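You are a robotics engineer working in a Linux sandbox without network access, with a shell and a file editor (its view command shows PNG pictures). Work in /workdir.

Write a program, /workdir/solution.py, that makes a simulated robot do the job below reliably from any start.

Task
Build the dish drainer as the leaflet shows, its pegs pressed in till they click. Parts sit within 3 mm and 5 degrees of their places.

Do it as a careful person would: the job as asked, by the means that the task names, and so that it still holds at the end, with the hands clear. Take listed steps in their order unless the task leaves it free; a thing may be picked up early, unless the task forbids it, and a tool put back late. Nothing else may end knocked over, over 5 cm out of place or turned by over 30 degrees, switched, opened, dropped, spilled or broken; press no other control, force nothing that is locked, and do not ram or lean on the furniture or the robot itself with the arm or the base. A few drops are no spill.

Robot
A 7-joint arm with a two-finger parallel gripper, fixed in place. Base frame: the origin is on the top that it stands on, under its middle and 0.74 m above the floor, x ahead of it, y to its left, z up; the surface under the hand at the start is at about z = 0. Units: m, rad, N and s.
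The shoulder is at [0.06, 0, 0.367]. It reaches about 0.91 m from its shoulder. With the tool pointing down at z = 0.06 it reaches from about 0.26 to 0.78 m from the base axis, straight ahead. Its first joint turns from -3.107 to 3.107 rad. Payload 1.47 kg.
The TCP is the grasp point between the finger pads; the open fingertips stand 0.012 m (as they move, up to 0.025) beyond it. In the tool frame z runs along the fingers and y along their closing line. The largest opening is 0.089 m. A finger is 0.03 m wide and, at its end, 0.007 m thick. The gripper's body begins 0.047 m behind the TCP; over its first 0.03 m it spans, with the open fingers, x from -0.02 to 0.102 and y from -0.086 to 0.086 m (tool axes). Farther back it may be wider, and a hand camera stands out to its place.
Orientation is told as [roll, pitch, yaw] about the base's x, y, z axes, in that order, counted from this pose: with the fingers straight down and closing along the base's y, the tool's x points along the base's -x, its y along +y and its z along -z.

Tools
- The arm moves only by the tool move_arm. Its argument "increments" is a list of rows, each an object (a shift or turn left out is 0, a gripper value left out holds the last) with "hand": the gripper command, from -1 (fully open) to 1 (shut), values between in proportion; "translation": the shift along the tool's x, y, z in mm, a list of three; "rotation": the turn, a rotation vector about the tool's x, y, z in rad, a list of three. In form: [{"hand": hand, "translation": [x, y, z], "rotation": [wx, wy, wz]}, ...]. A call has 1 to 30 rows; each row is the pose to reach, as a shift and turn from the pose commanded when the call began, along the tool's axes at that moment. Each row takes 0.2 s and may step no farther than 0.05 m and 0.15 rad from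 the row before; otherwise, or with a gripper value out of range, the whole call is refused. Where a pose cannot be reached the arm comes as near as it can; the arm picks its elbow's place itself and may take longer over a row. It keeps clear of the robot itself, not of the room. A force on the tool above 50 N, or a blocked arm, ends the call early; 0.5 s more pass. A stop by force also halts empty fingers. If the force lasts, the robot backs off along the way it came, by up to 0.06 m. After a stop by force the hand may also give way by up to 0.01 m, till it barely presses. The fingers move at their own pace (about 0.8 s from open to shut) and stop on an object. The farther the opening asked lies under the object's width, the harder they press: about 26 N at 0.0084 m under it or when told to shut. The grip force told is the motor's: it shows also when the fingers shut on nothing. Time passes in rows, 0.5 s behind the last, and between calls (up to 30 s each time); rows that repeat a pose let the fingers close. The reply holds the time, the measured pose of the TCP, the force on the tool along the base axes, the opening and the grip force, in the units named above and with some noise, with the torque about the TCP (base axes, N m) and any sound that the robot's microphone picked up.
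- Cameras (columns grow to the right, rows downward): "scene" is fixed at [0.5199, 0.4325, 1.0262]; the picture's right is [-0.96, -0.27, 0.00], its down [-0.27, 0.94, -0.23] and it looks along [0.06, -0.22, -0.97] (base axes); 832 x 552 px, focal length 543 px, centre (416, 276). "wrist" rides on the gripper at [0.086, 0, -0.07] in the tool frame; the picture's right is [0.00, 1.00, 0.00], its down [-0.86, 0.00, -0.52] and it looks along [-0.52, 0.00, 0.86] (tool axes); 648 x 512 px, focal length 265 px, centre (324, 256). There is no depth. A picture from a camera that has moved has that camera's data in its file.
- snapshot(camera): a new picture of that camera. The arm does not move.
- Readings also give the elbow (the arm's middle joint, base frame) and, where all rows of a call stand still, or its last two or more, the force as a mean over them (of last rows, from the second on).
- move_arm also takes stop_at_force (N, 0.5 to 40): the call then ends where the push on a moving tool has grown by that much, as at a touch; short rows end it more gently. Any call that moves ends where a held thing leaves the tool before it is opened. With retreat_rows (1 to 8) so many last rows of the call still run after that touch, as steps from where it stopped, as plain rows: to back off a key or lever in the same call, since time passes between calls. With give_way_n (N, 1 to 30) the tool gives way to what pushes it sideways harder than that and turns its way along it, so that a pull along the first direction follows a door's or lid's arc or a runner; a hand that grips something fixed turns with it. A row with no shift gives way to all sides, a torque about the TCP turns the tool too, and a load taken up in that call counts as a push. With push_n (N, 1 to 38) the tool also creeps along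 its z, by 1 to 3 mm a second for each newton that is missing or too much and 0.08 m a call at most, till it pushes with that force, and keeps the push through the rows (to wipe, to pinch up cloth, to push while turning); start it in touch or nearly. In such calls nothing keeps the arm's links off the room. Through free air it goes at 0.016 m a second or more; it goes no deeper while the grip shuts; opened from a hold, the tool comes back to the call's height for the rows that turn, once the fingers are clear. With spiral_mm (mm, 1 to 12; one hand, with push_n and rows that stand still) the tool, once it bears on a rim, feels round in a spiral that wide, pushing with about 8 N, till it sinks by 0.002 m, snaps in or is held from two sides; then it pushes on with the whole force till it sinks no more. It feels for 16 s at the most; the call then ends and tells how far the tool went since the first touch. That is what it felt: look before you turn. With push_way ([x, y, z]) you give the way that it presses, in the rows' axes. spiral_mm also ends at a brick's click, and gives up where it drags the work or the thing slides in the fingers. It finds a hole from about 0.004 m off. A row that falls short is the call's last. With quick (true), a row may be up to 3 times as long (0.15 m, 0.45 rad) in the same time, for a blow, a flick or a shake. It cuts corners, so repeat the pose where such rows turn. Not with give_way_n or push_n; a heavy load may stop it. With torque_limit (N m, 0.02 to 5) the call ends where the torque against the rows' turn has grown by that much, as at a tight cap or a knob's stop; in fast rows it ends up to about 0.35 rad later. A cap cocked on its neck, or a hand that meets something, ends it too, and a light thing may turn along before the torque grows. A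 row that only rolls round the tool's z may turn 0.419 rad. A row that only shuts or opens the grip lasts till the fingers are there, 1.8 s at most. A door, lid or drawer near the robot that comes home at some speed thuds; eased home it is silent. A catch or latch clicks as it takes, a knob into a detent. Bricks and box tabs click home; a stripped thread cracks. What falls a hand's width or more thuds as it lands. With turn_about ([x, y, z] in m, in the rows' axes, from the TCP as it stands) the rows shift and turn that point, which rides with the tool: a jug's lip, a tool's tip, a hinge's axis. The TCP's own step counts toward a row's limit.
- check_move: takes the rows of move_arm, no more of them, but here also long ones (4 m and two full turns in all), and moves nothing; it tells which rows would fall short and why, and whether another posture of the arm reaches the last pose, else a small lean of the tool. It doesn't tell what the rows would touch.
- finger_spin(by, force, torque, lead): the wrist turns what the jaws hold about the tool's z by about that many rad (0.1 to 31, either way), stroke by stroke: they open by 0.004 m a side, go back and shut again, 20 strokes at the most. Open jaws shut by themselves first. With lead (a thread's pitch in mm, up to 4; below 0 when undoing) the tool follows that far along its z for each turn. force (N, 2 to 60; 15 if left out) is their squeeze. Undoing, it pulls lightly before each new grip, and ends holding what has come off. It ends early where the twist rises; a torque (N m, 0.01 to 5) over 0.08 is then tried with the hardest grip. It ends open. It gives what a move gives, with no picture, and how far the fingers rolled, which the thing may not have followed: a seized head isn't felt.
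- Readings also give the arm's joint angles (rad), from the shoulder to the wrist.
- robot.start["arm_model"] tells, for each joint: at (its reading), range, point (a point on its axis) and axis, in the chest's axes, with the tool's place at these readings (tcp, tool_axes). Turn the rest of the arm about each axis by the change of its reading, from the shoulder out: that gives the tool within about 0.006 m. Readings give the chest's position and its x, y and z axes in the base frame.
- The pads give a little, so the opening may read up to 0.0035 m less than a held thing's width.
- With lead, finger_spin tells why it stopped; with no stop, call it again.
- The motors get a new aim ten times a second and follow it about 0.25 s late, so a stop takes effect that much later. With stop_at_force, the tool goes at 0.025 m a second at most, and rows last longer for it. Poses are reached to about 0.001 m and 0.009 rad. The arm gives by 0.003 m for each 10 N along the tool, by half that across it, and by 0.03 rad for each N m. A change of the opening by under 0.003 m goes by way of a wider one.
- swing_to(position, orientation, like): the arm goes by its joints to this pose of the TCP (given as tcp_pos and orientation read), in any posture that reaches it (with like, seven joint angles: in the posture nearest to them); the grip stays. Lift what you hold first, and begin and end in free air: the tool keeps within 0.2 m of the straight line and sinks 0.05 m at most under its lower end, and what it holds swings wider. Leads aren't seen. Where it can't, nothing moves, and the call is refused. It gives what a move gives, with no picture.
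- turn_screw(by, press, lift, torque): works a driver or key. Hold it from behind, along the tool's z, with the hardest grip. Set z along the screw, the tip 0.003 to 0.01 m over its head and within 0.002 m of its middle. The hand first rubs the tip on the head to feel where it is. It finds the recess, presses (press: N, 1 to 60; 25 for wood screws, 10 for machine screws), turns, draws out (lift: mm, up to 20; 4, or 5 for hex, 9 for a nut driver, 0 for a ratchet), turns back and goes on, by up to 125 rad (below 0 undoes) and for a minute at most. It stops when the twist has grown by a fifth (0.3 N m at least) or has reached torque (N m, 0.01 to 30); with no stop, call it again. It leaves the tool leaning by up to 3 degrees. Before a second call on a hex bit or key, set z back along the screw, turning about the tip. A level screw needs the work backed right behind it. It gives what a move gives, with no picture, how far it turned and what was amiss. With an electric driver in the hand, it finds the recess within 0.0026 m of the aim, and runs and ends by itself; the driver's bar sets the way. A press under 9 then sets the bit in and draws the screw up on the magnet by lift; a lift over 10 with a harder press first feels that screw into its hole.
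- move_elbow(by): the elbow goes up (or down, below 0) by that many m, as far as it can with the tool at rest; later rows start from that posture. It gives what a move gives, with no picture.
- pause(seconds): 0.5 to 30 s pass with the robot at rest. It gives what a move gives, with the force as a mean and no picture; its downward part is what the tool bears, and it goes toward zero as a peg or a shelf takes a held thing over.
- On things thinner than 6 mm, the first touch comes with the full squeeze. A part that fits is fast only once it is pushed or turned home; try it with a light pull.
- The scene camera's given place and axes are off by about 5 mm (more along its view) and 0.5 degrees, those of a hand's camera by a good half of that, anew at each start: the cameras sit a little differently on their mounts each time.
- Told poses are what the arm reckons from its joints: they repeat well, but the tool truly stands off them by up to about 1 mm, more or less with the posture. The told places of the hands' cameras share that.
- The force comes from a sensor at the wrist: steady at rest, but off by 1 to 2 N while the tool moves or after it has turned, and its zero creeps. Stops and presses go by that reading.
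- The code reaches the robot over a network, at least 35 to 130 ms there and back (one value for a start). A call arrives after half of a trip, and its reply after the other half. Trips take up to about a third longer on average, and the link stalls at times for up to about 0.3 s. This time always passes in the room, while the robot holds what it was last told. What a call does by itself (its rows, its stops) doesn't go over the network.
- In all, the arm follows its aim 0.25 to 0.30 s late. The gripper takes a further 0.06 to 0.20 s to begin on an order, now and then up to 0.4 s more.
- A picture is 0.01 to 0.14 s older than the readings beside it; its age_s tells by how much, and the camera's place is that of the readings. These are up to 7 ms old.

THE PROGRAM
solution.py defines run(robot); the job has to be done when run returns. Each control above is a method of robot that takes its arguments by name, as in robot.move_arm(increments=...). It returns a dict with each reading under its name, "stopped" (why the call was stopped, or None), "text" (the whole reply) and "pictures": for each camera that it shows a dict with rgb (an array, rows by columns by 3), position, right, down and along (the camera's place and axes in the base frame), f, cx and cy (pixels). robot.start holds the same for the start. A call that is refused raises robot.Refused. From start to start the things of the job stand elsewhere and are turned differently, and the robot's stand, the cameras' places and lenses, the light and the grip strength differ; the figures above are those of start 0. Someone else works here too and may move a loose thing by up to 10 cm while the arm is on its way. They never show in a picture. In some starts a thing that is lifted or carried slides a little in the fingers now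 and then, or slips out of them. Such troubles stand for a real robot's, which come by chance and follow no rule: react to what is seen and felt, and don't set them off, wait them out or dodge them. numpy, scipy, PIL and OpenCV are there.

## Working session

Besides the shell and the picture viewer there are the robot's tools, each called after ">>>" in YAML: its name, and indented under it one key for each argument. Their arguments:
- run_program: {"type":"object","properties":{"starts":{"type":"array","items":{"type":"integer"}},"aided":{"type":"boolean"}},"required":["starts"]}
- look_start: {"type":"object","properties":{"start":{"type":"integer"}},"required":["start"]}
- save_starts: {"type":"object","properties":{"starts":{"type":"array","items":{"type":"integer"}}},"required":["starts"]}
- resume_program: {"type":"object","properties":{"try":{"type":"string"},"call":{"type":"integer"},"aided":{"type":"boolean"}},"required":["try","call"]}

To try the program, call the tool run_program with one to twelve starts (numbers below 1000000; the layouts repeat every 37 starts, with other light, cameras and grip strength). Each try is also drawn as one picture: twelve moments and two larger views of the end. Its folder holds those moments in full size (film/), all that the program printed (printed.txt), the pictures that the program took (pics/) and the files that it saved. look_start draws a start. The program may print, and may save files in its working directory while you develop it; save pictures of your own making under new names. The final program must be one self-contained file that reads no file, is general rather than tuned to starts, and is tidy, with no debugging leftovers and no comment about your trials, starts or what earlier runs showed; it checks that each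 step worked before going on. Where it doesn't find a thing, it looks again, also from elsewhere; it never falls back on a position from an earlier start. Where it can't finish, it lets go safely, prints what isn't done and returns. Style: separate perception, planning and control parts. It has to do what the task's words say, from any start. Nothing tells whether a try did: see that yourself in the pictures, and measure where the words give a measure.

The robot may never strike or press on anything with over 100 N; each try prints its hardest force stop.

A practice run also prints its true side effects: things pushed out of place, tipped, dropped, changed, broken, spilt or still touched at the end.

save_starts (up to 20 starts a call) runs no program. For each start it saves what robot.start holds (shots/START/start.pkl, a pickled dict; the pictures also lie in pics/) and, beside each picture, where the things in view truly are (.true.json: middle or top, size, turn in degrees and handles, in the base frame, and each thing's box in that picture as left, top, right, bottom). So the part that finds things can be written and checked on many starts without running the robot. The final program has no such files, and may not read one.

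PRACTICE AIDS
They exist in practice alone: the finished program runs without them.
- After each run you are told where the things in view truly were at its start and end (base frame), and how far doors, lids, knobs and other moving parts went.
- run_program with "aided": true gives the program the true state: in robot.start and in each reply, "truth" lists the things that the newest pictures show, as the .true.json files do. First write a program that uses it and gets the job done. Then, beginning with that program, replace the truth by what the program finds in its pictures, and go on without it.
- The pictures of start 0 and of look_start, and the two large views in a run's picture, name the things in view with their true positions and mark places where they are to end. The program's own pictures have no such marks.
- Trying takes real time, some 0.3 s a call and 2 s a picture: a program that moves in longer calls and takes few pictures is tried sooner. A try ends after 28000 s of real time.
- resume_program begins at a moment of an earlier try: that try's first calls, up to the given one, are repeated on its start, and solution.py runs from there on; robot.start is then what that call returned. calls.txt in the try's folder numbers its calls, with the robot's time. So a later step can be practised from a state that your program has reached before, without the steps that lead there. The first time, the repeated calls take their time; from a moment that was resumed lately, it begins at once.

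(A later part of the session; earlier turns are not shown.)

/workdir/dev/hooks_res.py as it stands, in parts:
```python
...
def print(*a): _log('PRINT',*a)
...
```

View /tmp/a.jpg

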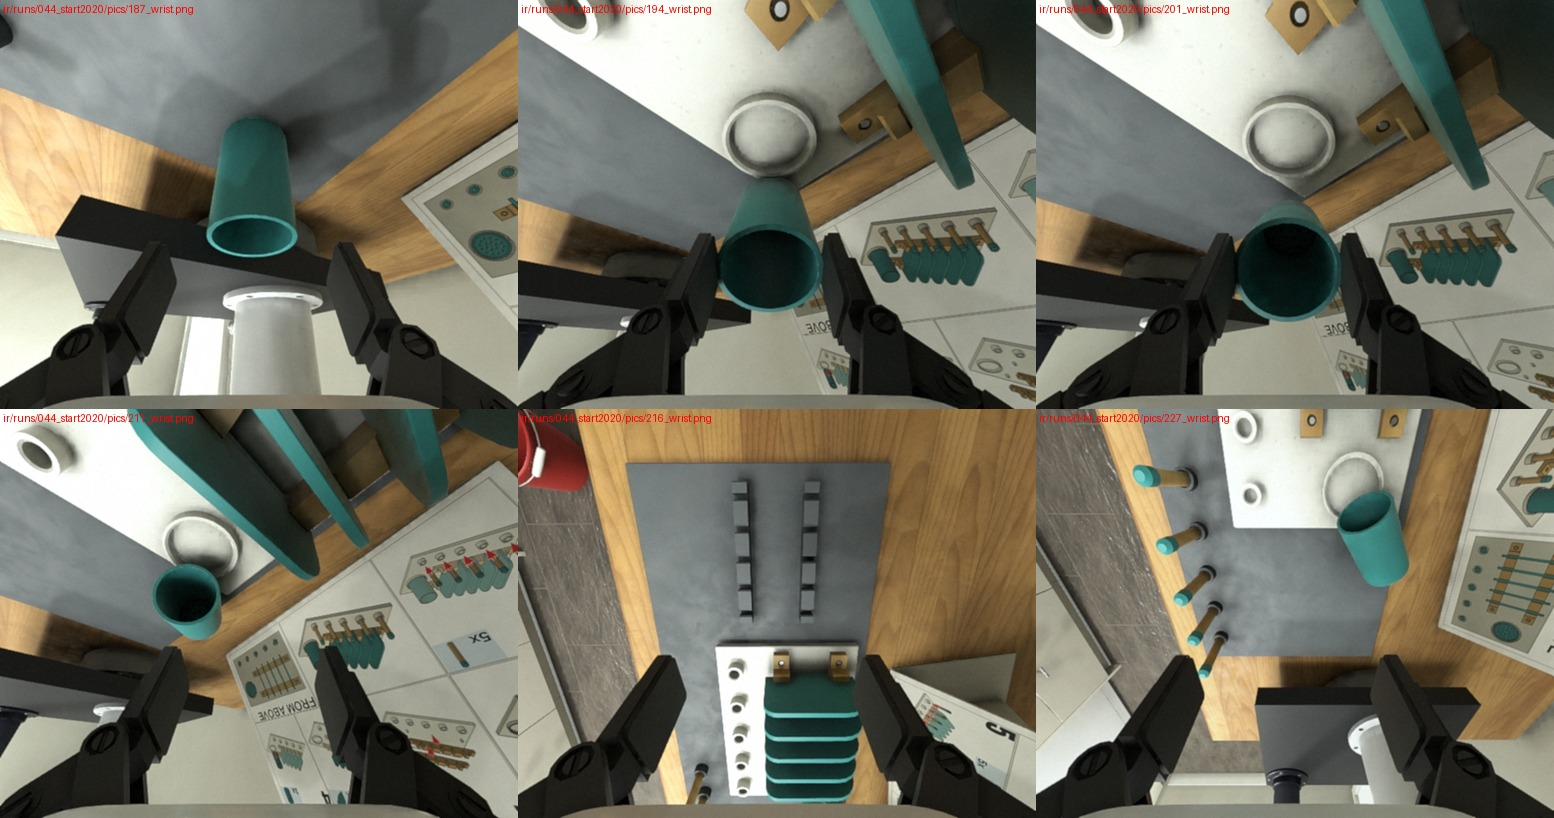

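View /tmp/b.jpg

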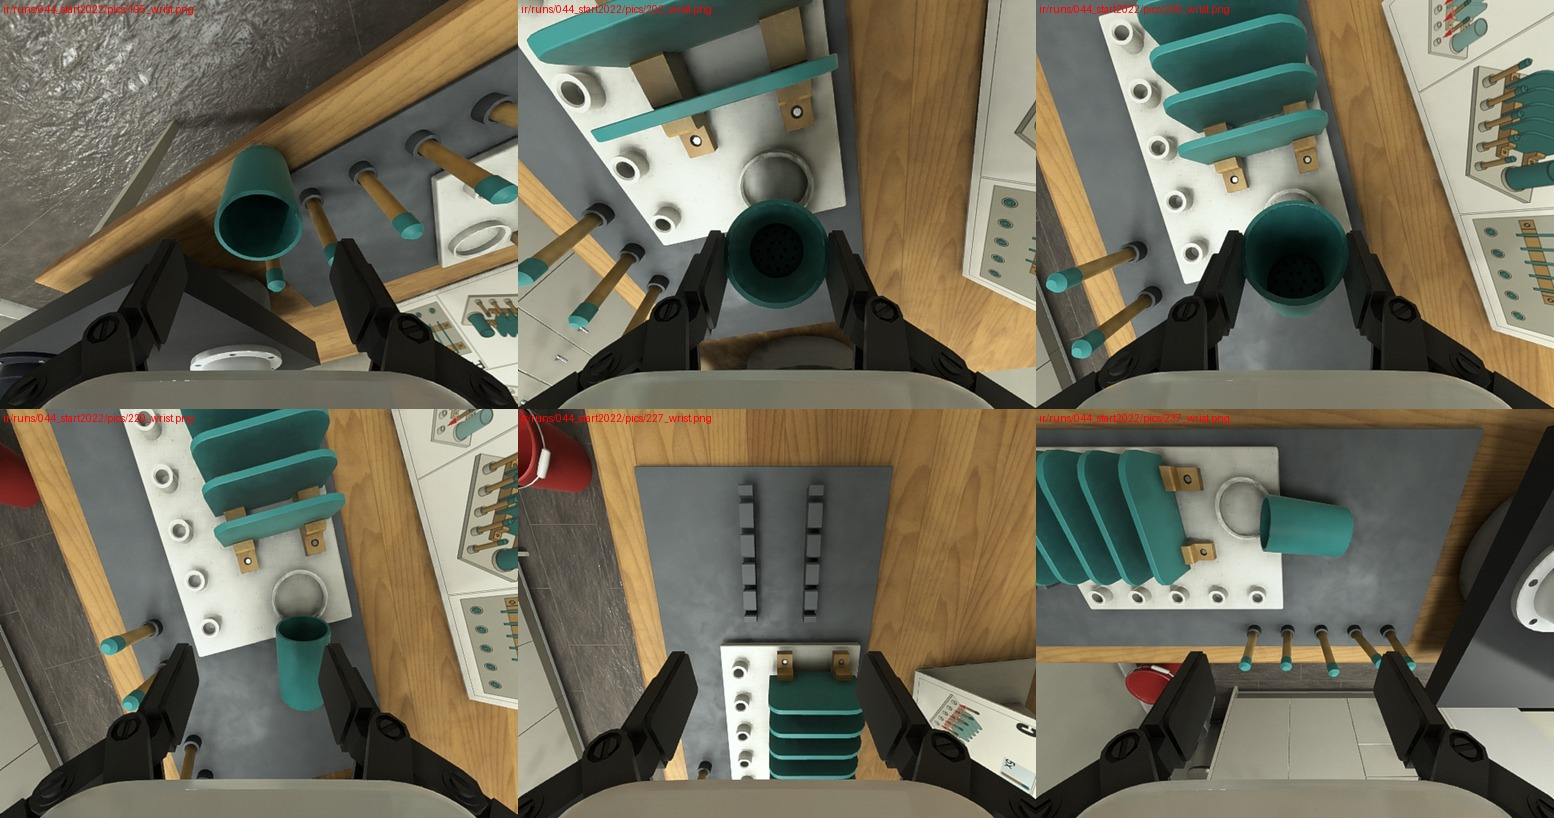

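```bash
cd /workdir; sed -n 690,860p solution.py; grep -n "CARRY_GAP\|def carry_route\|def pot_grasps\|def .*grasps" solution.py; cat > solution.py <<'E'
def run(robot):
    print(robot.start["text"])
    r = robot.snapshot(camera="wrist")
    r2 = robot.snapshot(camera="scene")
    for t in r["truth"] + r2["truth"]:
        if "pot" in t["name"]:
            print(t)
E
```

```text
    def varied(self, tries, scale, random):
        """Each guess, followed by small random changes of it."""
        many = self.take(np.repeat(np.arange(len(self.places)), tries))
        changes = random.normal(size=(len(many.places), 6)) * scale
        changes[::tries] = 0
        return Guesses(self.shape, many.places + changes[:, :3] * 2.5 * MM, turn(changes[:, 3:] * 4 * DEG) @ many.rotations)

    def polished(self, views, random, rounds=(1.0, 0.7, 0.4), tries=60):
        """Each guess moved to the best of many small random changes, several times over."""
        now = self
        for scale in rounds if len(self.places) else ():
            many = now.varied(tries, scale, random)
            now = many.take(many.scores(views, 60).reshape(-1, tries).argmax(axis=1) + np.arange(len(now.places)) * tries)
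        return now


def coloured_places(points, colour, views, known):
    """The points that have a colour in the pictures and that no known body accounts for."""
    for body in known:
        near = np.flatnonzero(np.linalg.norm(points - body.middle, axis=1) < 0.2)
        points = np.delete(points, near[body.distance(points[near]) < 1.5 * MM], axis=0)
    right, wrong = np.zeros((2, len(points)))
    for view in views:
        cells = view.cells(view.project(points)[0])
        right += view.colour(colour, cells) * view.free[cells]
        wrong += (1 - view.colour(colour, cells)) * view.free[cells]
    keep = np.flatnonzero((right > 0.7) & (right > 0.4 * wrong))
    points, right, wrong = points[keep], *np.zeros((2, len(keep)))
    for view in views:
        cells = view.cells(view.project(points)[0])
        shows = view.free[cells]
        for body in known:
            index = np.flatnonzero(shows)
            shows[index] = ~body.hides(view.pose[:3, 3], points[index], 0)
        right += view.colour(colour, cells) * shows
        wrong += (1 - view.colour(colour, cells)) * shows
    return points[(right > 0.7) & (right > 2.5 * wrong)]


def near_edges(points, views):
    """The points that show near clear edges, as those inside a thing do and those of a bare top don't."""
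    near, shown = np.zeros((2, len(points)))
    for view in views:
        contrast = np.sqrt(np.hypot(view.tensor[..., 0], view.tensor[..., 1])) / view.tensor[..., 2]
        busy = cv2.dilate(ramp(contrast, 0.05, 0.09), np.ones((17, 17), np.uint8)).ravel()
        cells = view.cells(view.project(points)[0])
        near, shown = near + busy[cells] * view.free[cells], shown + view.free[cells]
    return points[near > 0.75 * shown]


def work_area(spacing):
    """A level grid over all that lies within the arm's reach."""
    grid = np.mgrid[0.1:0.97:spacing, -0.6:0.6:spacing, 0:1].reshape(3, -1).T
    return grid[np.linalg.norm(grid, axis=1) < 0.97]


def resting_guesses(shape, rest, level, views, known):
    """Poses of a shape that lies on a level in one of its steady ways."""
    height = level - ((shape.skin - shape.spots[0]) @ rest[2]).min()
    places = work_area(10 * MM if shape is BASE else 4 * MM) + height * Z
    places = coloured_places(places, shape.colours[0], views, known)
    if shape.colours[0] == WOOD:
        places = near_edges(places, views)
    span = 360 if shape.symmetry == 1 or rest[2, 2] ** 2 < 0.5 else 180 if shape.symmetry == 2 else 1
    rotations = turn(np.outer(np.arange(0, span, 5) * DEG, Z)) @ rest
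    return Guesses(shape, np.repeat(places, len(rotations), axis=0), np.tile(rotations, (len(places), 1, 1)))


def strewn_guesses(shape, level, views, known, random):
    """Poses of a shape that may lean on anything: random ones, bred over several rounds."""
    places = np.concatenate([coloured_places(work_area(6 * MM) + (level + height) * Z, shape.colours[0], views, known)
                             for height in np.arange(3, 125, 7) * MM])
    if shape.colours[0] == WOOD:
        places = near_edges(places, views)
    count = min(120000, 1000 * len(places))
    if not count:
        return Guesses(shape, places, np.zeros((0, 3, 3)))
    rests = np.array(shape.rests)[random.integers(len(shape.rests), size=count)]
    tilts = random.normal(size=(count, 3)) * random.choice([10, 25, 70], size=(count, 1)) * DEG
    rotations = turn(np.outer(random.uniform(0, 2 * math.pi, count), Z)) @ turn(tilts) @ rests
    guesses = Guesses(shape, places[random.integers(len(places), size=count)], rotations)
    guesses = guesses.best(guesses.colour_scores(views), 12000)
    for scale, keep in ((2.5, 1500), (1.8, 600), (1.2, 200)):
        guesses = guesses.best(guesses.scores(views, 40), keep).varied(12000 // keep, scale, random)
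    return guesses


def shortlist(guesses, views, count):
    """Narrows many guesses down to a few, with ever more thorough scores."""
    colour = guesses.colour_scores(views)
    guesses = guesses.best(colour, min(40000, (colour > 0.55).sum()))
    guesses = guesses.best(guesses.scores(views, 24), 5000)
    scores = guesses.scores(views, 100)
    return guesses.leaders(scores, count)


def refit(body, views, others, leeway, random):
    """Fits a body that may be some way off its guess, and tells how well it then matches."""
    changes = random.normal(size=(600, 6)) @ leeway.T * 1.5
    rotations = turn(changes[:, 3:]) @ body.pose[:3, :3]
    places = body.middle + changes[:, :3] + rotations @ (body.shape.spots[0] - body.shape.middle)
    guesses = Guesses(body.shape, places, rotations)
    guesses = guesses.leaders(guesses.scores(views, 120), 3, 4 * MM)
    trials = [Body(body.shape, body.pose)] + [guesses.body(i) for i in range(len(guesses.places))]
    scores = []
    for trial in trials:
        fit(trial, views, others, leeway, 5)
        scores.append(likeness(trial, views, others))
    best = int(np.argmax(scores + np.eye(len(trials))[0] * 0.05))
    body.pose = trials[best].pose
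    return scores[best]


def refit_held(part, view, others, random):
    """Fits a part in the hand. It may have slid down between the pads, out to their tips, and turned about their line."""
    axes = view.tool[:3, :3]
    downward = unit(axes[:, 1] * axes[2, 1] - Z)
    if part.shape is FIN and abs(part.pose[:3, 0] @ axes[:, 1]) > 0.9:
        rough = slide_by_width(part, view, others, downward)
        part.pose = shifted(part.pose, slide_by_rim(part, view, downward, rough) * downward)
        return fit(part, [view], others, freedom((0.7, 0.6, 0.5), (1.5, 0.5, 0.5), axes))
    for widening in (1, 2.5):
        trials = [Body(part.shape, shifted(part.pose, slide * downward)) for slide in possible_slides(part, view.tool, downward)]
        scores = [refit(trial, [view], others, freedom((2, 0.6, 3), (0.8, 4, 0.8), axes) * widening, random) for trial in trials]
        if max(scores) > Scene.LIKELY:
            best = np.argmax(scores - np.array([np.linalg.norm(trial.middle - part.middle) for trial in trials]) / 0.4)
            part.pose = nearest_twin(part.shape, trials[best].pose, part.pose)
            break


def possible_slides(part, tool, downward):
    """Slides of a held part, in even steps, that leave some of it between the pads."""
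    slides = np.arange(0, 45, 6) * MM
    points = apply(inverse(tool), part.skin() + slides[:, None, None] * downward)
    between_pads = (np.abs(points[..., 0]) < 15 * MM) & (points[..., 2] < fingertip_reach(0) + 2 * MM)
    return slides[:max(2, between_pads.any(axis=1).sum())]


def slide_by_width(fin, view, others, downward):
    """Roughly how far a fin that is seen edge on has slid: the farther off, the thinner it looks."""
    closing, trial = view.tool[:3, 1], Body(FIN, fin.pose)
    axes = np.column_stack([np.cross(closing, downward), closing, downward])
    for _ in range(2):
        fit(trial, [view], others, freedom((1.5, 0.6, 15), (1.5, 0.5, 0.5), axes), 4)
    return max(0.0, (trial.middle - fin.middle) @ downward - 3 * MM)


def slide_by_rim(fin, view, downward, rough):
    """The same more exactly: the rim shows between the fingers, out to where the teal ends or an edge cuts it."""
    slides = rough + np.arange(12, -7, -0.5) * MM
    rim = apply(fin.pose, FIN.edges[:, :3] * [0, 1, 1])
    pixels = view.project(rim + slides[:, None, None] * downward)[0]
    ends = pixels[np.arange(len(slides)), pixels[..., 1].argmax(axis=1)]
    cells = view.cells(ends[:, None] + np.array([[-1, 0], [0, 0], [1, 0]]))
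    teal, tensor = view.colour(TEAL, cells).mean(axis=1), view.tensor.reshape(-1, 3)[cells].mean(axis=1)
    on_rim = np.convolve(teal, np.ones(7) / 7)[:len(teal)] > 0.6
    over = np.flatnonzero(on_rim & (teal < 0.4) | (-tensor[:, 0] > (0.1 * tensor[:, 2]) ** 2))
    return slides[over[0]] - 1 * MM if len(over) else rough


def flipped(body, axis):
    """The body turned half round one of its own axes."""
    return Body(body.shape, body.pose @ turned(np.eye(4), turn(axis * math.pi), body.shape.middle))


def lookalikes(body):
    """Poses that share most of their edges with this one."""
    def moved(original, *shifts):
        return [Body(body.shape, original.pose @ frame(shift * MM)) for shift in shifts]

1202:def rail_grasps():
1218:def fin_grasps():
1239:def round_grasps(width, holds, room, pitches=(0, 12, 22, 32, 45, 60, 75)):
1249:def peg_grasps():
1323:    CARRY_GAP = 25 * MM
1361:    def takings(self, part, grasps):
1506:    def carry_route(self, start, goal, opening, part, hold):
1517:        demands = [(self.CARRY_GAP,), (self.CARRY_GAP, start, goal), (self.TRAVEL_GAP, start, goal)]
1904:        self.carry(self.over_seat(plan, entry + Planner.CARRY_GAP))
```

>>> resume_program:
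  try: "044_start2020"
  call: 165
  aided: true

```text
start 2020: the program ran to its end; ended at 247 s after 2 calls; force stops 0; side effects: rack pot is still touched; picture: runs/045_start2020/film.png
truly, at the start (base frame, m): slotted rail middle [0.33, 0.13, 0.022], turned -90.0 degrees; slotted rail middle [0.275, 0.146, 0.022], turned 92.0 degrees; plate fin middle [0.87, 0.145, 0.048], turned -180.0 degrees; plate fin middle [0.836, 0.145, 0.048], turned -180.0 degrees; plate fin middle [0.802, 0.145, 0.048], turned -180.0 degrees; plate fin middle [0.768, 0.145, 0.048], turned -180.0 degrees; plate fin middle [0.734, 0.145, 0.048], turned -180.0 degrees; cutlery pot middle [0.198, 0.105, 0.056], turned -180.0 degrees; cup peg middle [0.43, 0.282, 0.054], turned -180.0 degrees; cup peg middle [0.372, 0.282, 0.054], turned -180.0 degrees; cup peg middle [0.314, 0.282, 0.054], turned -180.0 degrees; cup peg middle [0.256, 0.282, 0.054], turned -180.0 degrees; cup peg middle [0.198, 0.282, 0.054], turned -180.0 degrees; dish drainer leaflet middle [0.438, -0.158, 0.133], turned -172.0 degrees; drainer base middle [0.53, 0.13, 0.024], turned -180.0 degrees; grey work board middle [0.53, 0.165, 0.016], turned -180.0 degrees
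truly, at the end (base frame, m): slotted rail middle [0.57, 0.058, 0.037], turned -180.0 degrees; slotted rail middle [0.57, 0.139, 0.037], turned -180.0 degrees; plate fin middle [0.638, 0.099, 0.066], turned 180.0 degrees; plate fin middle [0.604, 0.099, 0.066], turned 180.0 degrees; plate fin middle [0.57, 0.099, 0.066], turned 180.0 degrees; plate fin middle [0.536, 0.099, 0.066], turned 180.0 degrees; plate fin middle [0.503, 0.099, 0.066], turned 180.0 degrees; cutlery pot middle [0.198, 0.105, 0.084], turned 180.0 degrees; cup peg middle [0.43, 0.282, 0.054], turned -180.0 degrees; cup peg middle [0.372, 0.282, 0.054], turned -180.0 degrees; cup peg middle [0.314, 0.282, 0.054], turned -180.0 degrees; cup peg middle [0.256, 0.282, 0.054], turned -180.0 degrees; cup peg middle [0.198, 0.282, 0.054], turned -180.0 degrees; drainer base middle [0.53, 0.13, 0.024], turned -180.0 degrees; dish drainer leaflet middle [0.438, -0.158, 0.133], turned -172.0 degrees; grey work board middle [0.53, 0.165, 0.016], turned -180.0 degrees
t: 246.4
tcp_pos: [0.1968, 0.1038, 0.11]
orientation: [0.002, -0.389, -2.616]
ft_force: [-0.1, -0.1, -0.8]
wrist_torque: [0.0, 0.0, 0.0]
width: 0.0577
gripper_force: 27.4
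joint angles: [0.579, -0.15, 0.042, 2.955, 0.061, 0.726, 0.042]
elbow: [0.0649, 0.006, 0.6648]
joints allow a turn about the tool's z of: [2.967, -3.142]
chest position: [-0.0, -0.0002, 0.3672]
chest axes: [[1.0, 0.0, 0.0], [0.0, 1.0, 0.0], [0.0, 0.0, 1.0]]
{'name': 'cutlery pot', 'centre': [0.198, 0.105, 0.084], 'size': [0.058, 0.058, 0.095], 'yaw': 180.0, 'tilt': 0, 'foot_top_z': [0.036, 0.131]}
{'name': 'cutlery pot', 'centre': [0.198, 0.105, 0.084], 'size': [0.058, 0.058, 0.095], 'yaw': 180.0, 'tilt': 0, 'foot_top_z': [0.036, 0.131]}
```

>>> resume_program:
  try: "044_start2020"
  call: 166
  aided: true

```text
start 2020: the program ran to its end; ended at 250 s after 2 calls; force stops 0; side effects: rack pot is still touched; picture: runs/046_start2020/film.png
truly, at the start (base frame, m): slotted rail middle [0.33, 0.13, 0.022], turned -90.0 degrees; slotted rail middle [0.275, 0.146, 0.022], turned 92.0 degrees; plate fin middle [0.87, 0.145, 0.048], turned -180.0 degrees; plate fin middle [0.836, 0.145, 0.048], turned -180.0 degrees; plate fin middle [0.802, 0.145, 0.048], turned -180.0 degrees; plate fin middle [0.768, 0.145, 0.048], turned -180.0 degrees; plate fin middle [0.734, 0.145, 0.048], turned -180.0 degrees; cutlery pot middle [0.198, 0.105, 0.056], turned -180.0 degrees; cup peg middle [0.43, 0.282, 0.054], turned -180.0 degrees; cup peg middle [0.372, 0.282, 0.054], turned -180.0 degrees; cup peg middle [0.314, 0.282, 0.054], turned -180.0 degrees; cup peg middle [0.256, 0.282, 0.054], turned -180.0 degrees; cup peg middle [0.198, 0.282, 0.054], turned -180.0 degrees; dish drainer leaflet middle [0.438, -0.158, 0.133], turned -172.0 degrees; drainer base middle [0.53, 0.13, 0.024], turned -180.0 degrees; grey work board middle [0.53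, 0.165, 0.016], turned -180.0 degrees
truly, at the end (base frame, m): slotted rail middle [0.57, 0.058, 0.037], turned -180.0 degrees; slotted rail middle [0.57, 0.139, 0.037], turned -180.0 degrees; plate fin middle [0.638, 0.099, 0.066], turned 180.0 degrees; plate fin middle [0.604, 0.099, 0.066], turned 180.0 degrees; plate fin middle [0.57, 0.099, 0.066], turned 180.0 degrees; plate fin middle [0.536, 0.099, 0.066], turned 180.0 degrees; plate fin middle [0.503, 0.099, 0.066], turned 180.0 degrees; cutlery pot middle [0.421, 0.09, 0.105], turned -165.0 degrees; cup peg middle [0.43, 0.282, 0.054], turned -180.0 degrees; cup peg middle [0.372, 0.282, 0.054], turned -180.0 degrees; cup peg middle [0.314, 0.282, 0.054], turned -180.0 degrees; cup peg middle [0.256, 0.282, 0.054], turned -180.0 degrees; cup peg middle [0.198, 0.282, 0.054], turned -180.0 degrees; drainer base middle [0.53, 0.13, 0.024], turned -180.0 degrees; grey work board middle [0.53, 0.165, 0.016], turned -180.0 degrees; dish drainer leaflet middle [0.438, -0.158, 0.133], turned -172.0 degrees
t: 249.5
tcp_pos: [0.4198, 0.0884, 0.1319]
orientation: [0.0, -0.388, -2.356]
ft_force: [-0.2, 0.3, -0.7]
wrist_torque: [-0.05, -0.01, 0.02]
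width: 0.0577
gripper_force: 27.4
joint angles: [0.401, 0.283, -0.075, 2.29, -0.183, 0.929, -0.323]
elbow: [0.1829, 0.048, 0.6338]
joints allow a turn about the tool's z of: [4.189, -2.793]
chest position: [-0.0, -0.0002, 0.3672]
chest axes: [[1.0, 0.0, 0.0], [0.0, 1.0, 0.0], [0.0, 0.0, 1.0]]
{'name': 'cutlery pot', 'centre': [0.421, 0.09, 0.105], 'size': [0.058, 0.058, 0.095], 'yaw': -165.0, 'tilt': 0, 'foot_top_z': [0.058, 0.153]}
{'name': 'cutlery pot', 'centre': [0.421, 0.09, 0.105], 'size': [0.058, 0.058, 0.095], 'yaw': -165.0, 'tilt': 0, 'foot_top_z': [0.058, 0.153]}
```

```bash
cd /workdir; sed -n 1165,1590p /tmp/final_b.py
```

```text
        count = max(1, math.ceil(max(np.linalg.norm(shift) / step, swing / angle)))
        return [tool_pose(start[:3, 3] + s * shift, yaw_a + s * (yaw_b - yaw_a), lean_a + s * (lean_b - lean_a))
                for s in np.arange(1, count + 1) / count]

    def along(self, corners):
        return [pose for a, b in zip(corners, corners[1:]) for pose in self.between(a, b, 0.012, 0.045)]

    def within_reach(self, pose):
        """The pose, moved level towards or away from the shoulder if the arm needs that."""
        outward = unit((pose[:3, 3] - self.shoulder) * [1, 1, 0])
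        options = [shifted(pose, outward * 0.01 * k) for k in sorted(range(-15, 16), key=abs)]
        return options[int(np.argmax(self.solve(options)[1]))]


class Grasp:
    """A way to hold a part: the tool's pose in the part's frame, once the pads have squared it up.

    depth is how far the fingertips pass into the part's outline; cant is the angle by which the
    pads may be askew as they close, where the arm can't reach the square pose; room and release
    are the gaps beside the pads before and after; a grasp that skims needs the fingertips right
    down on what the part lies on.
    """

    def __init__(self, tip, approach, closing, width, depth, cost, cant=0.0, room=8 * MM, release=6 * MM, skims=False):
        axes = np.column_stack([np.cross(closing, approach), closing, approach])
        self.hold = frame(tip - approach * fingertip_reach(width), axes)
        self.entry = turned(self.hold, turn(axes[:, 0] * cant), tip - approach * depth) @ frame(Y * depth * math.tan(cant) / 2)
        self.width, self.depth, self.cost, self.cant, self.skims = width, depth, cost, cant, skims
        self.first_touch = width * math.cos(cant) + depth * math.sin(abs(cant))
        self.opening = min(FULL_OPENING, width / math.cos(cant) + depth * math.tan(abs(cant)) + 2 * room)
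        self.release = min(FULL_OPENING, width + 2 * release)


def signed(*values):
    return sorted({sign * value for value in values for sign in (-1, 1)})


def rail_grasps():
    """Grasps across a rail's width from above or below, and shallow ones across its height."""
    for x, pitch, depth, cant, room, side in itertools.product(
            signed(0, 17, 34, 51), signed(0, 15, 30), (22, 16, 11), signed(0, 7, 13, 19), (8, 4), (-1, 1)):
        approach = turn(Y * pitch * DEG) @ -Z
        tip = np.array([x, 0, 28 - depth + 12 * abs(approach[0])]) * MM
        cost = abs(x) / 40 + (22 - depth) / 8 + abs(cant) / 8 + (8 - room) / 5
        yield Grasp(tip, approach, side * Y, 22 * MM, depth * MM, cost, cant * DEG, room * MM)
    for x, cant, room, side in itertools.product(signed(0, 17, 51), signed(0, 7, 13), (8, 4), (-1, 1)):
        cost, options = 3 + abs(x) / 20 + abs(cant) / 5 + (8 - room) / 5, (cant * DEG, room * MM, 2 * MM)
        yield Grasp(np.array([x, 0, 10]) * MM, Z, side * Y, 22 * MM, 10 * MM, cost, *options)
        for way, depth in itertools.product((-1, 1), (9, 7)):
            tip = np.array([x, way * (depth - 11), 14]) * MM
            yield Grasp(tip, way * Y, side * Z, 28 * MM, depth * MM, cost - depth / 5, *options)


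def fin_grasps():
    """Grasps on a fin's faces from all round its rim, and on its edges for when it lies flat."""
    rim = FIN.skin[FIN.skin[:, 0] > 0]
    cants = signed(0, 4, 8, 12, 16, 20, 23, 26, 29, 32, 36, 42, 48, 54, 58, 62)
    for y, pitch, cant, side in itertools.product(signed(0, 15, 30), signed(0, 25, 45, 65), cants, (-1, 1)):
        approach, middle = turn(X * pitch * DEG) @ -Z, np.array([0, y, 35]) * MM
        ahead = (rim - middle) @ approach
        edge = ahead[np.abs((rim - middle) @ np.cross(X, approach)) < 4 * MM].min()
        for depth in (30, 24, 15) if abs(cant) < 5 else (24, 15):
            cost = abs(y) / 12 + (30 - depth) / 6 + abs(cant) / 5 + max(0, abs(cant) - 45) / 3
            tip = middle + approach * (edge + depth * MM)
            yield Grasp(tip, approach, side * X, 6 * MM, depth * MM, cost, cant * DEG, 5.5 * MM)
    for y, pitch, way, below, side in itertools.product(signed(0, 14), signed(0, 15, 30), (-1, 1), (-1.3, 4), (-1, 1)):
        approach = turn(Z * pitch * DEG) @ (way * X)
        across = np.cross(Z, approach) * np.sign(np.cross(Z, approach)[0] * way)
        corner = np.array([way * (3 + below), y, 30.75]) * MM
        tip = corner - 16 * MM * across if pitch else corner
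        depth = (6 + below) * MM / math.cos(pitch * DEG)
        yield Grasp(tip, approach, side * Z, 77.5 * MM, depth, 2 + abs(y) / 20 + abs(pitch) / 10 - below / 8, skims=below < 0)


def round_grasps(width, holds, room, pitches=(0, 12, 22, 32, 45, 60, 75)):
    """Grasps across a round part: each hold is a height on its axis, an overshoot and a cost."""
    for (height, overshoot, cost), pitch, spin, side in itertools.product(holds, pitches, range(0, 360, 15), (-1, 1)):
        if pitch or side > 0:
            closing = turn(Z * spin * DEG) @ Y
            approach = turn(closing * pitch * DEG) @ -Z
            tip = Z * height * MM + approach * overshoot * MM
            yield Grasp(tip, approach, side * closing, width, (overshoot + 22) * MM, cost, room=room, skims=overshoot < 6)


def peg_grasps():
    """Grasps on a peg's cap, and across its shaft to get it out of a tight spot where it lies."""
    yield from round_grasps(15.6 * MM, [(82, 22, 0), (82, 12, 0.7)], 8 * MM)
    for hold, pitches in (((72, 2.5, 1.4), (60, 75)), ((69, -2, 2), (45, 60)), ((68, -7, 2.5), (45,))):
        yield from round_grasps(15.6 * MM, [hold], 7 * MM, pitches)
    yield from round_grasps(14 * MM, [(height, 4.5, 3) for height in (8, 20, 32, 44, 56)], 3.5 * MM, (90,))
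    yield from round_grasps(15.6 * MM, [(height, 4.5, 3) for height in (70, 84, 96)], 3.5 * MM, (90,))


GRASPS = {RAIL: list(rail_grasps()), FIN: list(fin_grasps()), PEG: list(peg_grasps()),
          POT: list(round_grasps(58 * MM, [(74, 22, 0), (82, 18, 0.4), (58, 18, 0.6), (58, 10, 1.2)], 12 * MM))}


def gap(boxes, pose, points, far=0.03):
    """The least distance of the points from boxes at a pose, up to far."""
    local = apply(inverse(pose), points)
    local = local[((local > boxes[:, 0].min(axis=0) - far) & (local < boxes[:, 1].max(axis=0) + far)).all(axis=1)]
    return min(far, box_distance(boxes, local).min()) if len(local) else far


@functools.lru_cache(maxsize=200)
def hand_shape(opening):
    """The boxes of the fingers, those of the rest of the hand, and the corners of them all."""
    fingers, body = np.array(finger_boxes(opening)), np.array(HOUSING + WRIST)
    return fingers, body, box_corners([*fingers, *body])


def hand_gap(pose, opening, points, far):
    fingers, body, _ = hand_shape(opening)
    return min(gap(fingers, pose, points, far), gap(body, pose, points, far + 2 * MM) - 2 * MM)


def hand_bottom(pose, opening):
    return (hand_shape(opening)[2] @ pose[2, :3]).min() + pose[2, 3]


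def lean_cost(upward):
    """What it costs to lean the tool, from the upward part of its z."""
    return (math.acos(np.clip(-upward, -1, 1)) / (22 * DEG)) ** 1.5


def tipping_path(fin, grasp, tool):
    """Tool poses that bring the lower pad to a lying fin's near edge and swing that up round the far one."""
    square = fin.pose @ grasp.hold
    upward, inward = tool[:3, 1] * np.sign(tool[2, 1]), square[:3, 2]
    normal = square[:3, 1] * np.sign(square[:3, 1] @ upward)
    edge = apply(square, Z * (fingertip_reach(grasp.width) - grasp.depth)) - normal * grasp.width / 2
    length = ((fin.skin() - edge) @ inward).max() - 8 * MM
    touch = upward * ((edge - tool[:3, 3]) @ upward + grasp.opening / 2)
    angles = np.arange(0, abs(grasp.cant), 3 * DEG)
    shifts = [touch + length * (inward * (1 - math.cos(a)) + normal * math.sin(a)) for a in angles]
    off_middle = (edge + length * inward - tool[:3, 3]) @ upward
    return [shifted(tool, shift) for shift in shifts if shift @ upward < off_middle + 3 * MM and normal[2] > 0.3]


class Plan:
    """A part, the grasp to take it with, and the seat and turn in which to leave it."""

    def __init__(self, part, grasp, seat, goal):
        self.part, self.grasp, self.seat, self.goal = part, grasp, seat, goal


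class Drag:
    """A part, and the tool's poses while the shut fingertips press on it and draw it along."""

    def __init__(self, part, poses):
        self.part, self.poses = part, poses


class Planner:
    """Chooses grasps and paths that the arm reaches and that touch nothing."""

    HOVER = 18 * MM
    TRAVEL_GAP = 14 * MM
    CARRY_GAP = 25 * MM
    WORK_GAP = 2 * MM
    LEAST_DOWNWARD = 0.2

    def __init__(self, kinematics, scene):
        self.kinematics, self.scene = kinematics, scene
        self.shunned = []

    def strain(self, pose):
        """What a tool pose costs: for its lean, for the last joint's turn from its middle, and for
        reaching behind the board, where the leaflet leans."""
        spin = abs(self.kinematics.yaw_and_lean(pose)[0] - self.kinematics.heading(pose[:3, 3]) - math.pi)
        corners = apply(inverse(self.scene.base.pose) @ pose, hand_shape(FULL_OPENING / 2)[2])
        behind = max(0, (-0.135 - 0.7 * corners[:, 2] - corners[:, 1]).max())
        return lean_cost(pose[2, 2]) + 0.1 * spin + 2 * max(0, spin - 2.2) + behind / 0.008

    def workable(self, options, points, floor, own=None, batch=40):
        """Of (cost, tool pose, grasp, opening) options, yields the clear and reachable ones, cheapest first."""
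        options = [(cost, pose, grasp, opening) for cost, pose, grasp, opening in options
                   if min(hand_bottom(pose, grasp.width), hand_bottom(pose, opening)) > floor + 0.8 * MM]
        options.sort(key=lambda option: option[0])
        for first in range(0, len(options), batch):
            clear = []
            for cost, pose, grasp, opening in options[first:first + batch]:
                hover = backed_off(pose, grasp.depth + self.HOVER)
                room = hand_gap(pose, opening, points, 0.012)
                if room > self.WORK_GAP and hand_gap(hover, opening, points, 0.012) > self.WORK_GAP \
                        and (own is None or gap(np.array(HOUSING), pose, own, 0.01) > 6 * MM):
                    clear.append((cost + (0.012 - room) / 0.008, pose, grasp, [pose, hover, shifted(pose, 0.035 * Z)]))
            if clear:
                poses = [pose for option in clear for pose in option[3]]
                reached = self.kinematics.attains(poses, points).reshape(-1, 3).all(axis=1)
                yield from (option[:3] for option in sorted(itertools.compress(clear, reached), key=lambda option: option[0]))

    def near(self, place, part):
        points = self.scene.obstacles(part)
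        return points[np.linalg.norm(points - place, axis=1) < 0.38]

    def takings(self, part, grasps):
        """Of (cost, grasp) pairs, yields the workable ways to take a part.

        Pads that are far askew may push the part away, so they aren't used at the rim of the arm's reach.
        """
        most_askew = 40 * DEG if np.linalg.norm(part.middle[:2]) > 0.85 else math.pi
        options = []
        for cost, grasp in grasps:
            tool = part.pose @ grasp.entry
            if -tool[2, 2] > self.LEAST_DOWNWARD and abs(grasp.cant) < most_askew:
                shun = sum(1.5 for other in self.shunned if np.abs(other - tool).max() < 0.02)
                options.append((cost + self.strain(tool) + shun, tool, grasp, grasp.opening))
        floor = min(self.scene.level, part.skin()[:, 2].min())
        return self.workable(options, self.near(part.middle, part), floor, part.skin())

    def can_take(self, plan):
        return any(self.takings(plan.part, [(0, plan.grasp)]))

    def pick_and_place(self, part, seat):
        """The cheapest plan to take a part to a seat with one grasp, or None."""
        if part.shape.symmetry == ROUND:
            axis = part.pose[:3, 2]
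            facing = turn(Z * math.atan2(axis[1], axis[0])) if axis[2] < 0.998 else np.eye(3)
            part.pose = nearest_twin(part.shape, part.pose, frame(rotation=turn_between(Z, axis) @ facing))
        spins = range(0, 360, 360 // part.shape.symmetry if part.shape.symmetry != ROUND else 15)
        goals = np.array([self.scene.seat_pose(seat) @ frame(rotation=turn(Z * spin * DEG)) for spin in spins])
        upward = {grasp: (goals[:, 2, :3] @ grasp.hold[:3, 2]).min() for grasp in GRASPS[part.shape]}
        grasps = [(grasp.cost + lean_cost(up), grasp) for grasp, up in upward.items() if -up > self.LEAST_DOWNWARD]
        there, found = self.near(goals[0, :3, 3], part), []
        for cost, _, grasp in itertools.islice(self.takings(part, grasps), 150):
            if found and (len(found) > 5 or cost > min(option[0] for option in found)):
                break
            options = [(self.strain(tool), tool, grasp, grasp.release) for tool in goals @ grasp.hold
                       if -tool[2, 2] > self.LEAST_DOWNWARD]
            for more, tool, _ in itertools.islice(self.workable(options, there, self.scene.level - 1 * MM), 1):
                found.append((cost + more - lean_cost(upward[grasp]), Plan(part, grasp, seat, tool @ inverse(grasp.hold))))
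        return min(found, key=lambda option: option[0])[1] if found else None

    def is_free(self, pose, part):
        """Whether no other loose part lies where this one is to go."""
        placed = Body(part.shape, pose)
        loose = [other for shape in STEPS for other in self.scene.loose_parts(shape) if other is not part]
        return all(placed.distance(other.skin()).min() > 1 * MM for other in loose)

    def place_to_put_back(self, part, grasp, hold, origin):
        """Where a held part came from, or else an empty holder that the hand gets to; None if there is none."""
        for pose in [origin] + [holder.pose for holder in self.scene.holders if holder.shape is HOLDERS.get(part.shape)]:
            options = [(0, pose @ hold, grasp, grasp.release)]
            if self.is_free(pose, part) and any(self.workable(options, self.near(pose[:3, 3], part), self.scene.table)):
                return pose
        return None

    def way_to_open_ground(self, part, spacing=10 * MM):
        """The shortest chain of level shifts that slides a part to where there is room round it and it is in easy reach."""
        points, raised = self.near(part.middle, part), shifted(part.pose, 5 * MM * Z)
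        points = points[points[:, 2] > part.skin()[:, 2].min() + 4 * MM]
        tightest = min(4 * MM, max(0.5 * MM, gap(part.shape.boxes, raised, points) - 3 * MM))
        queue, seen = [(0, [(0, 0)])], set()
        while queue and queue[0][0] < 30:
            length, way = heapq.heappop(queue)
            if way[-1] in seen:
                continue
            seen.add(way[-1])
            shifts = np.column_stack([way, np.zeros(len(way))]) * spacing
            room = gap(part.shape.boxes, shifted(raised, shifts[-1]), points)
            place = part.middle + shifts[-1]
            if room > 26 * MM and 0.3 < np.linalg.norm(place[:2]) < 0.75 and self.scene.over_board(place):
                return shifts
            for x, y in itertools.product((-1, 0, 1), repeat=2) if room > tightest else ():
                heapq.heappush(queue, (length + math.hypot(x, y), way + [(way[-1][0] + x, way[-1][1] + y)]))
        return []

    def way_along_axis(self, peg):
        """A lying peg would roll if drawn sideways, so it goes lengthwise, whichever way less stands round it."""
        points, level = self.near(peg.middle, peg), unit(peg.pose[:3, 2] * [1, 1, 0])
        points = points[points[:, 2] > peg.middle[2] - 3 * MM]
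        ways = [np.outer(np.arange(5) * 10 * MM * sign, level) for sign in (-1, 1)]
        ways = [way for way in ways if self.scene.over_board(peg.middle + way[-1])]
        return min(ways, key=lambda way: (Body(PEG, shifted(peg.pose, way[-1])).distance(points) < 8 * MM).sum(), default=[])

    def drag(self, part):
        """A way to draw a rail, or a lying fin or peg, a stretch towards open ground by pressing on its top, or None."""
        shifts = []
        if part.shape is RAIL or part.shape is FIN and abs(part.pose[2, 0]) > 0.75:
            shifts = self.way_to_open_ground(part)[:8]
        elif part.shape is PEG and abs(part.pose[2, 2]) < 0.3:
            shifts = self.way_along_axis(part)
        if len(shifts) < 2:
            return None
        skin, points, options = part.skin(), self.near(part.middle, part), []
        outward = unit((part.middle - self.kinematics.shoulder) * [1, 1, 0])
        offsets = {RAIL: [], FIN: [-0.02 * outward], PEG: [step * part.pose[:3, 2] for step in signed(0.015, 0.03)]}[part.shape]
        for offset, yaw, lean in itertools.product([0 * Z] + offsets, range(90, 271, 30), range(-10, 61, 10)):
            spot = part.middle + offset
            spot[2] = skin[np.linalg.norm((skin - spot)[:, :2], axis=1) < 12 * MM, 2].max()
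            tool = backed_off(tool_pose(spot, yaw * DEG, np.cross(outward, Z) * lean * DEG), fingertip_reach(0))
            tool = shifted(tool, (spot[2] - hand_bottom(tool, 0)) * Z)
            options.append((self.strain(tool) + np.linalg.norm(offset) / 0.02, [shifted(tool, shift) for shift in shifts]))
        for _, poses in sorted(options, key=lambda option: option[0]):
            hovers = [shifted(pose, 0.03 * Z) for pose in (poses[0], poses[-1])]
            clear = all(hand_gap(pose, 0, points, 0.01) > self.WORK_GAP for pose in poses)
            if clear and self.kinematics.attains(poses + hovers, points).all():
                return Drag(part, poses)
        return None

    def next_plan(self, shape):
        """Takes the handiest loose part to the open seat farthest from it, or else to a stopover, or else drags it."""
        scene = self.scene
        parts = sorted(scene.loose_parts(shape), key=lambda part: np.linalg.norm(part.middle - scene.base.middle))
        for part in parts:
            seats = sorted(scene.open_seats(shape), key=lambda seat: -np.linalg.norm(scene.seat_pose(seat)[:3, 3] - part.middle))
            seats += itertools.takewhile(lambda stop: not scene.sits_in(part, stop, 12 * MM, 12 * DEG), scene.stopovers(shape))
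            for tried, seat in enumerate(seat for seat in seats if self.is_free(scene.seat_pose(seat), part)):
                if tried == 1 and not any(self.takings(part, [(grasp.cost, grasp) for grasp in GRASPS[shape]])):
                    break
                plan = self.pick_and_place(part, seat)
                if plan:
                    return plan
        for plan in filter(None, map(self.drag, parts)):
            return plan
        raise Trouble(f"no loose {shape.name} can be taken" if parts else f"a {shape.name} can't be found")

    @staticmethod
    def _clearance_test(room, wanted, *ends):
        """Tells whether there is room enough at a pose; near the given ends of a path, no more is asked than there is at them."""
        ends = [(pose[:3, 3], room(pose) - 1.5 * MM) for pose in ends]
        return lambda pose: room(pose) > min([wanted] + [at_end + wanted * np.linalg.norm((pose[:3, 3] - end)[:2]) / 0.09
                                                         for end, at_end in ends])

    def swing_route(self, start, joints, goal, opening):
        """The lowest two poses over start and goal between which the empty hand can swing by the joints."""
        kinematics, points = self.kinematics, self.scene.obstacles()

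        def room(pose):
            return min(hand_gap(pose, opening, points, 0.02), hand_bottom(pose, opening) - self.scene.level)

        clear = self._clearance_test(room, self.TRAVEL_GAP, start, goal)
        for height in np.arange(max(start[2, 3], goal[2, 3]), 0.42, 0.012):
            first, last = (kinematics.within_reach(shifted(pose, (height - pose[2, 3]) * Z)) for pose in (start, goal))
            if all(map(clear, kinematics.along([start, first]) + kinematics.along([last, goal]))):
                path = kinematics.swing(first, joints, last)
                if all(map(clear, path)) and kinematics.solve(path[::3] + [last])[1].all():
                    return first, last
        raise Trouble("no clear path for the hand")

    def carry_route(self, start, goal, opening, part, hold):
        """Poses from over start to over goal. They keep the part low, yet with room for it to slide down in the
        fingers wherever the arm can rise that far."""
        points, grip = self.scene.obstacles(part), inverse(hold)

        def room(pose):
            lowest = min(apply(pose @ grip, part.shape.skin)[:, 2].min(), hand_bottom(pose, opening))
            return min(hand_gap(pose, opening, points, 0.03), gap(part.shape.boxes, pose @ grip, points),
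                       lowest - self.scene.level)

        midway = tool_pose((*self.scene.base.middle[:2], goal[2, 3]), math.pi)
        demands = [(self.CARRY_GAP,), (self.CARRY_GAP, start, goal), (self.TRAVEL_GAP, start, goal)]
        for corners, demand in itertools.product(([start, goal], [start, midway, goal]), demands):
            clear = self._clearance_test(room, *demand)
            track = [start] + self.kinematics.along(corners)
            needs = np.array([next((lift for lift in np.arange(0, 0.3, 0.004) if clear(shifted(pose, lift * Z))), 0.3)
                              for pose in track])
            apart = np.abs(np.arange(len(track))[:, None] - np.arange(len(track)))
            lifts = (needs - 0.008 * np.maximum(apart - 1, 0)).max(axis=1)
            poses = [shifted(pose, lift * Z) for pose, lift in zip(track, lifts)]
            if self.kinematics.solve(poses[1:])[1].all():
                return poses[:-1:2] + poses[-1:]
        raise Trouble(f"no clear path for the {part.shape.name}")


# ======================================================================================
# Control
# ======================================================================================


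class Trouble(Exception):
    """A step didn't go as planned; the robot has to look afresh before it goes on."""


class Arm:
    """Moves the tool through poses in the base frame, and watches for stops and lost parts.

    pose is where the tool is measured to be; aim is where it was last told to be.
    """

    def __init__(self, robot, kinematics):
        self.robot, self.kinematics = robot, kinematics
        self.reply = robot.start
        self.aim = self.pose
        self.command = self.sent = -1.0
        self.part = self.grasp = self.hold = None
        self.clicked = False

    @property
    def pose(self):
        return frame(self.reply["tcp_pos"], Rotation.from_euler("xyz", self.reply["orientation"]).as_matrix() @ FINGERS_DOWN)

    @property
    def lag(self):
        return np.linalg.norm(self.pose[:3, 3] - self.aim[:3, 3])

    @property
    def opening(self):
        return self.reply["width"]

    @property
    def widest(self):
        """The opening that the fingers have or are on their way to."""
        return max(self.opening, (1 - self.command) / 2 * FULL_OPENING)

    @property
    def orders_pending(self):
        return self.command != self.sent

    def _call(self, tool, **arguments):
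        try:
            self.reply = tool(**arguments)
        except self.robot.Refused as refusal:
            raise Trouble(f"a move was refused: {refusal}") from None
        self.clicked |= any(line.startswith("heard") and ("snap" in line or "click" in line)
                            for line in self.reply["text"].splitlines())

    def _rows(self, poses):
        back = inverse(self.aim)
        return [{"hand": self.command, "translation": ((back @ pose)[:3, 3] / MM).tolist(),
                 "rotation": rotvec_of((back @ pose)[:3, :3]).tolist()} for pose in poses]

    def _send(self, poses, **options):
        """Goes through these poses in one call; tells whether it got to their end.
```

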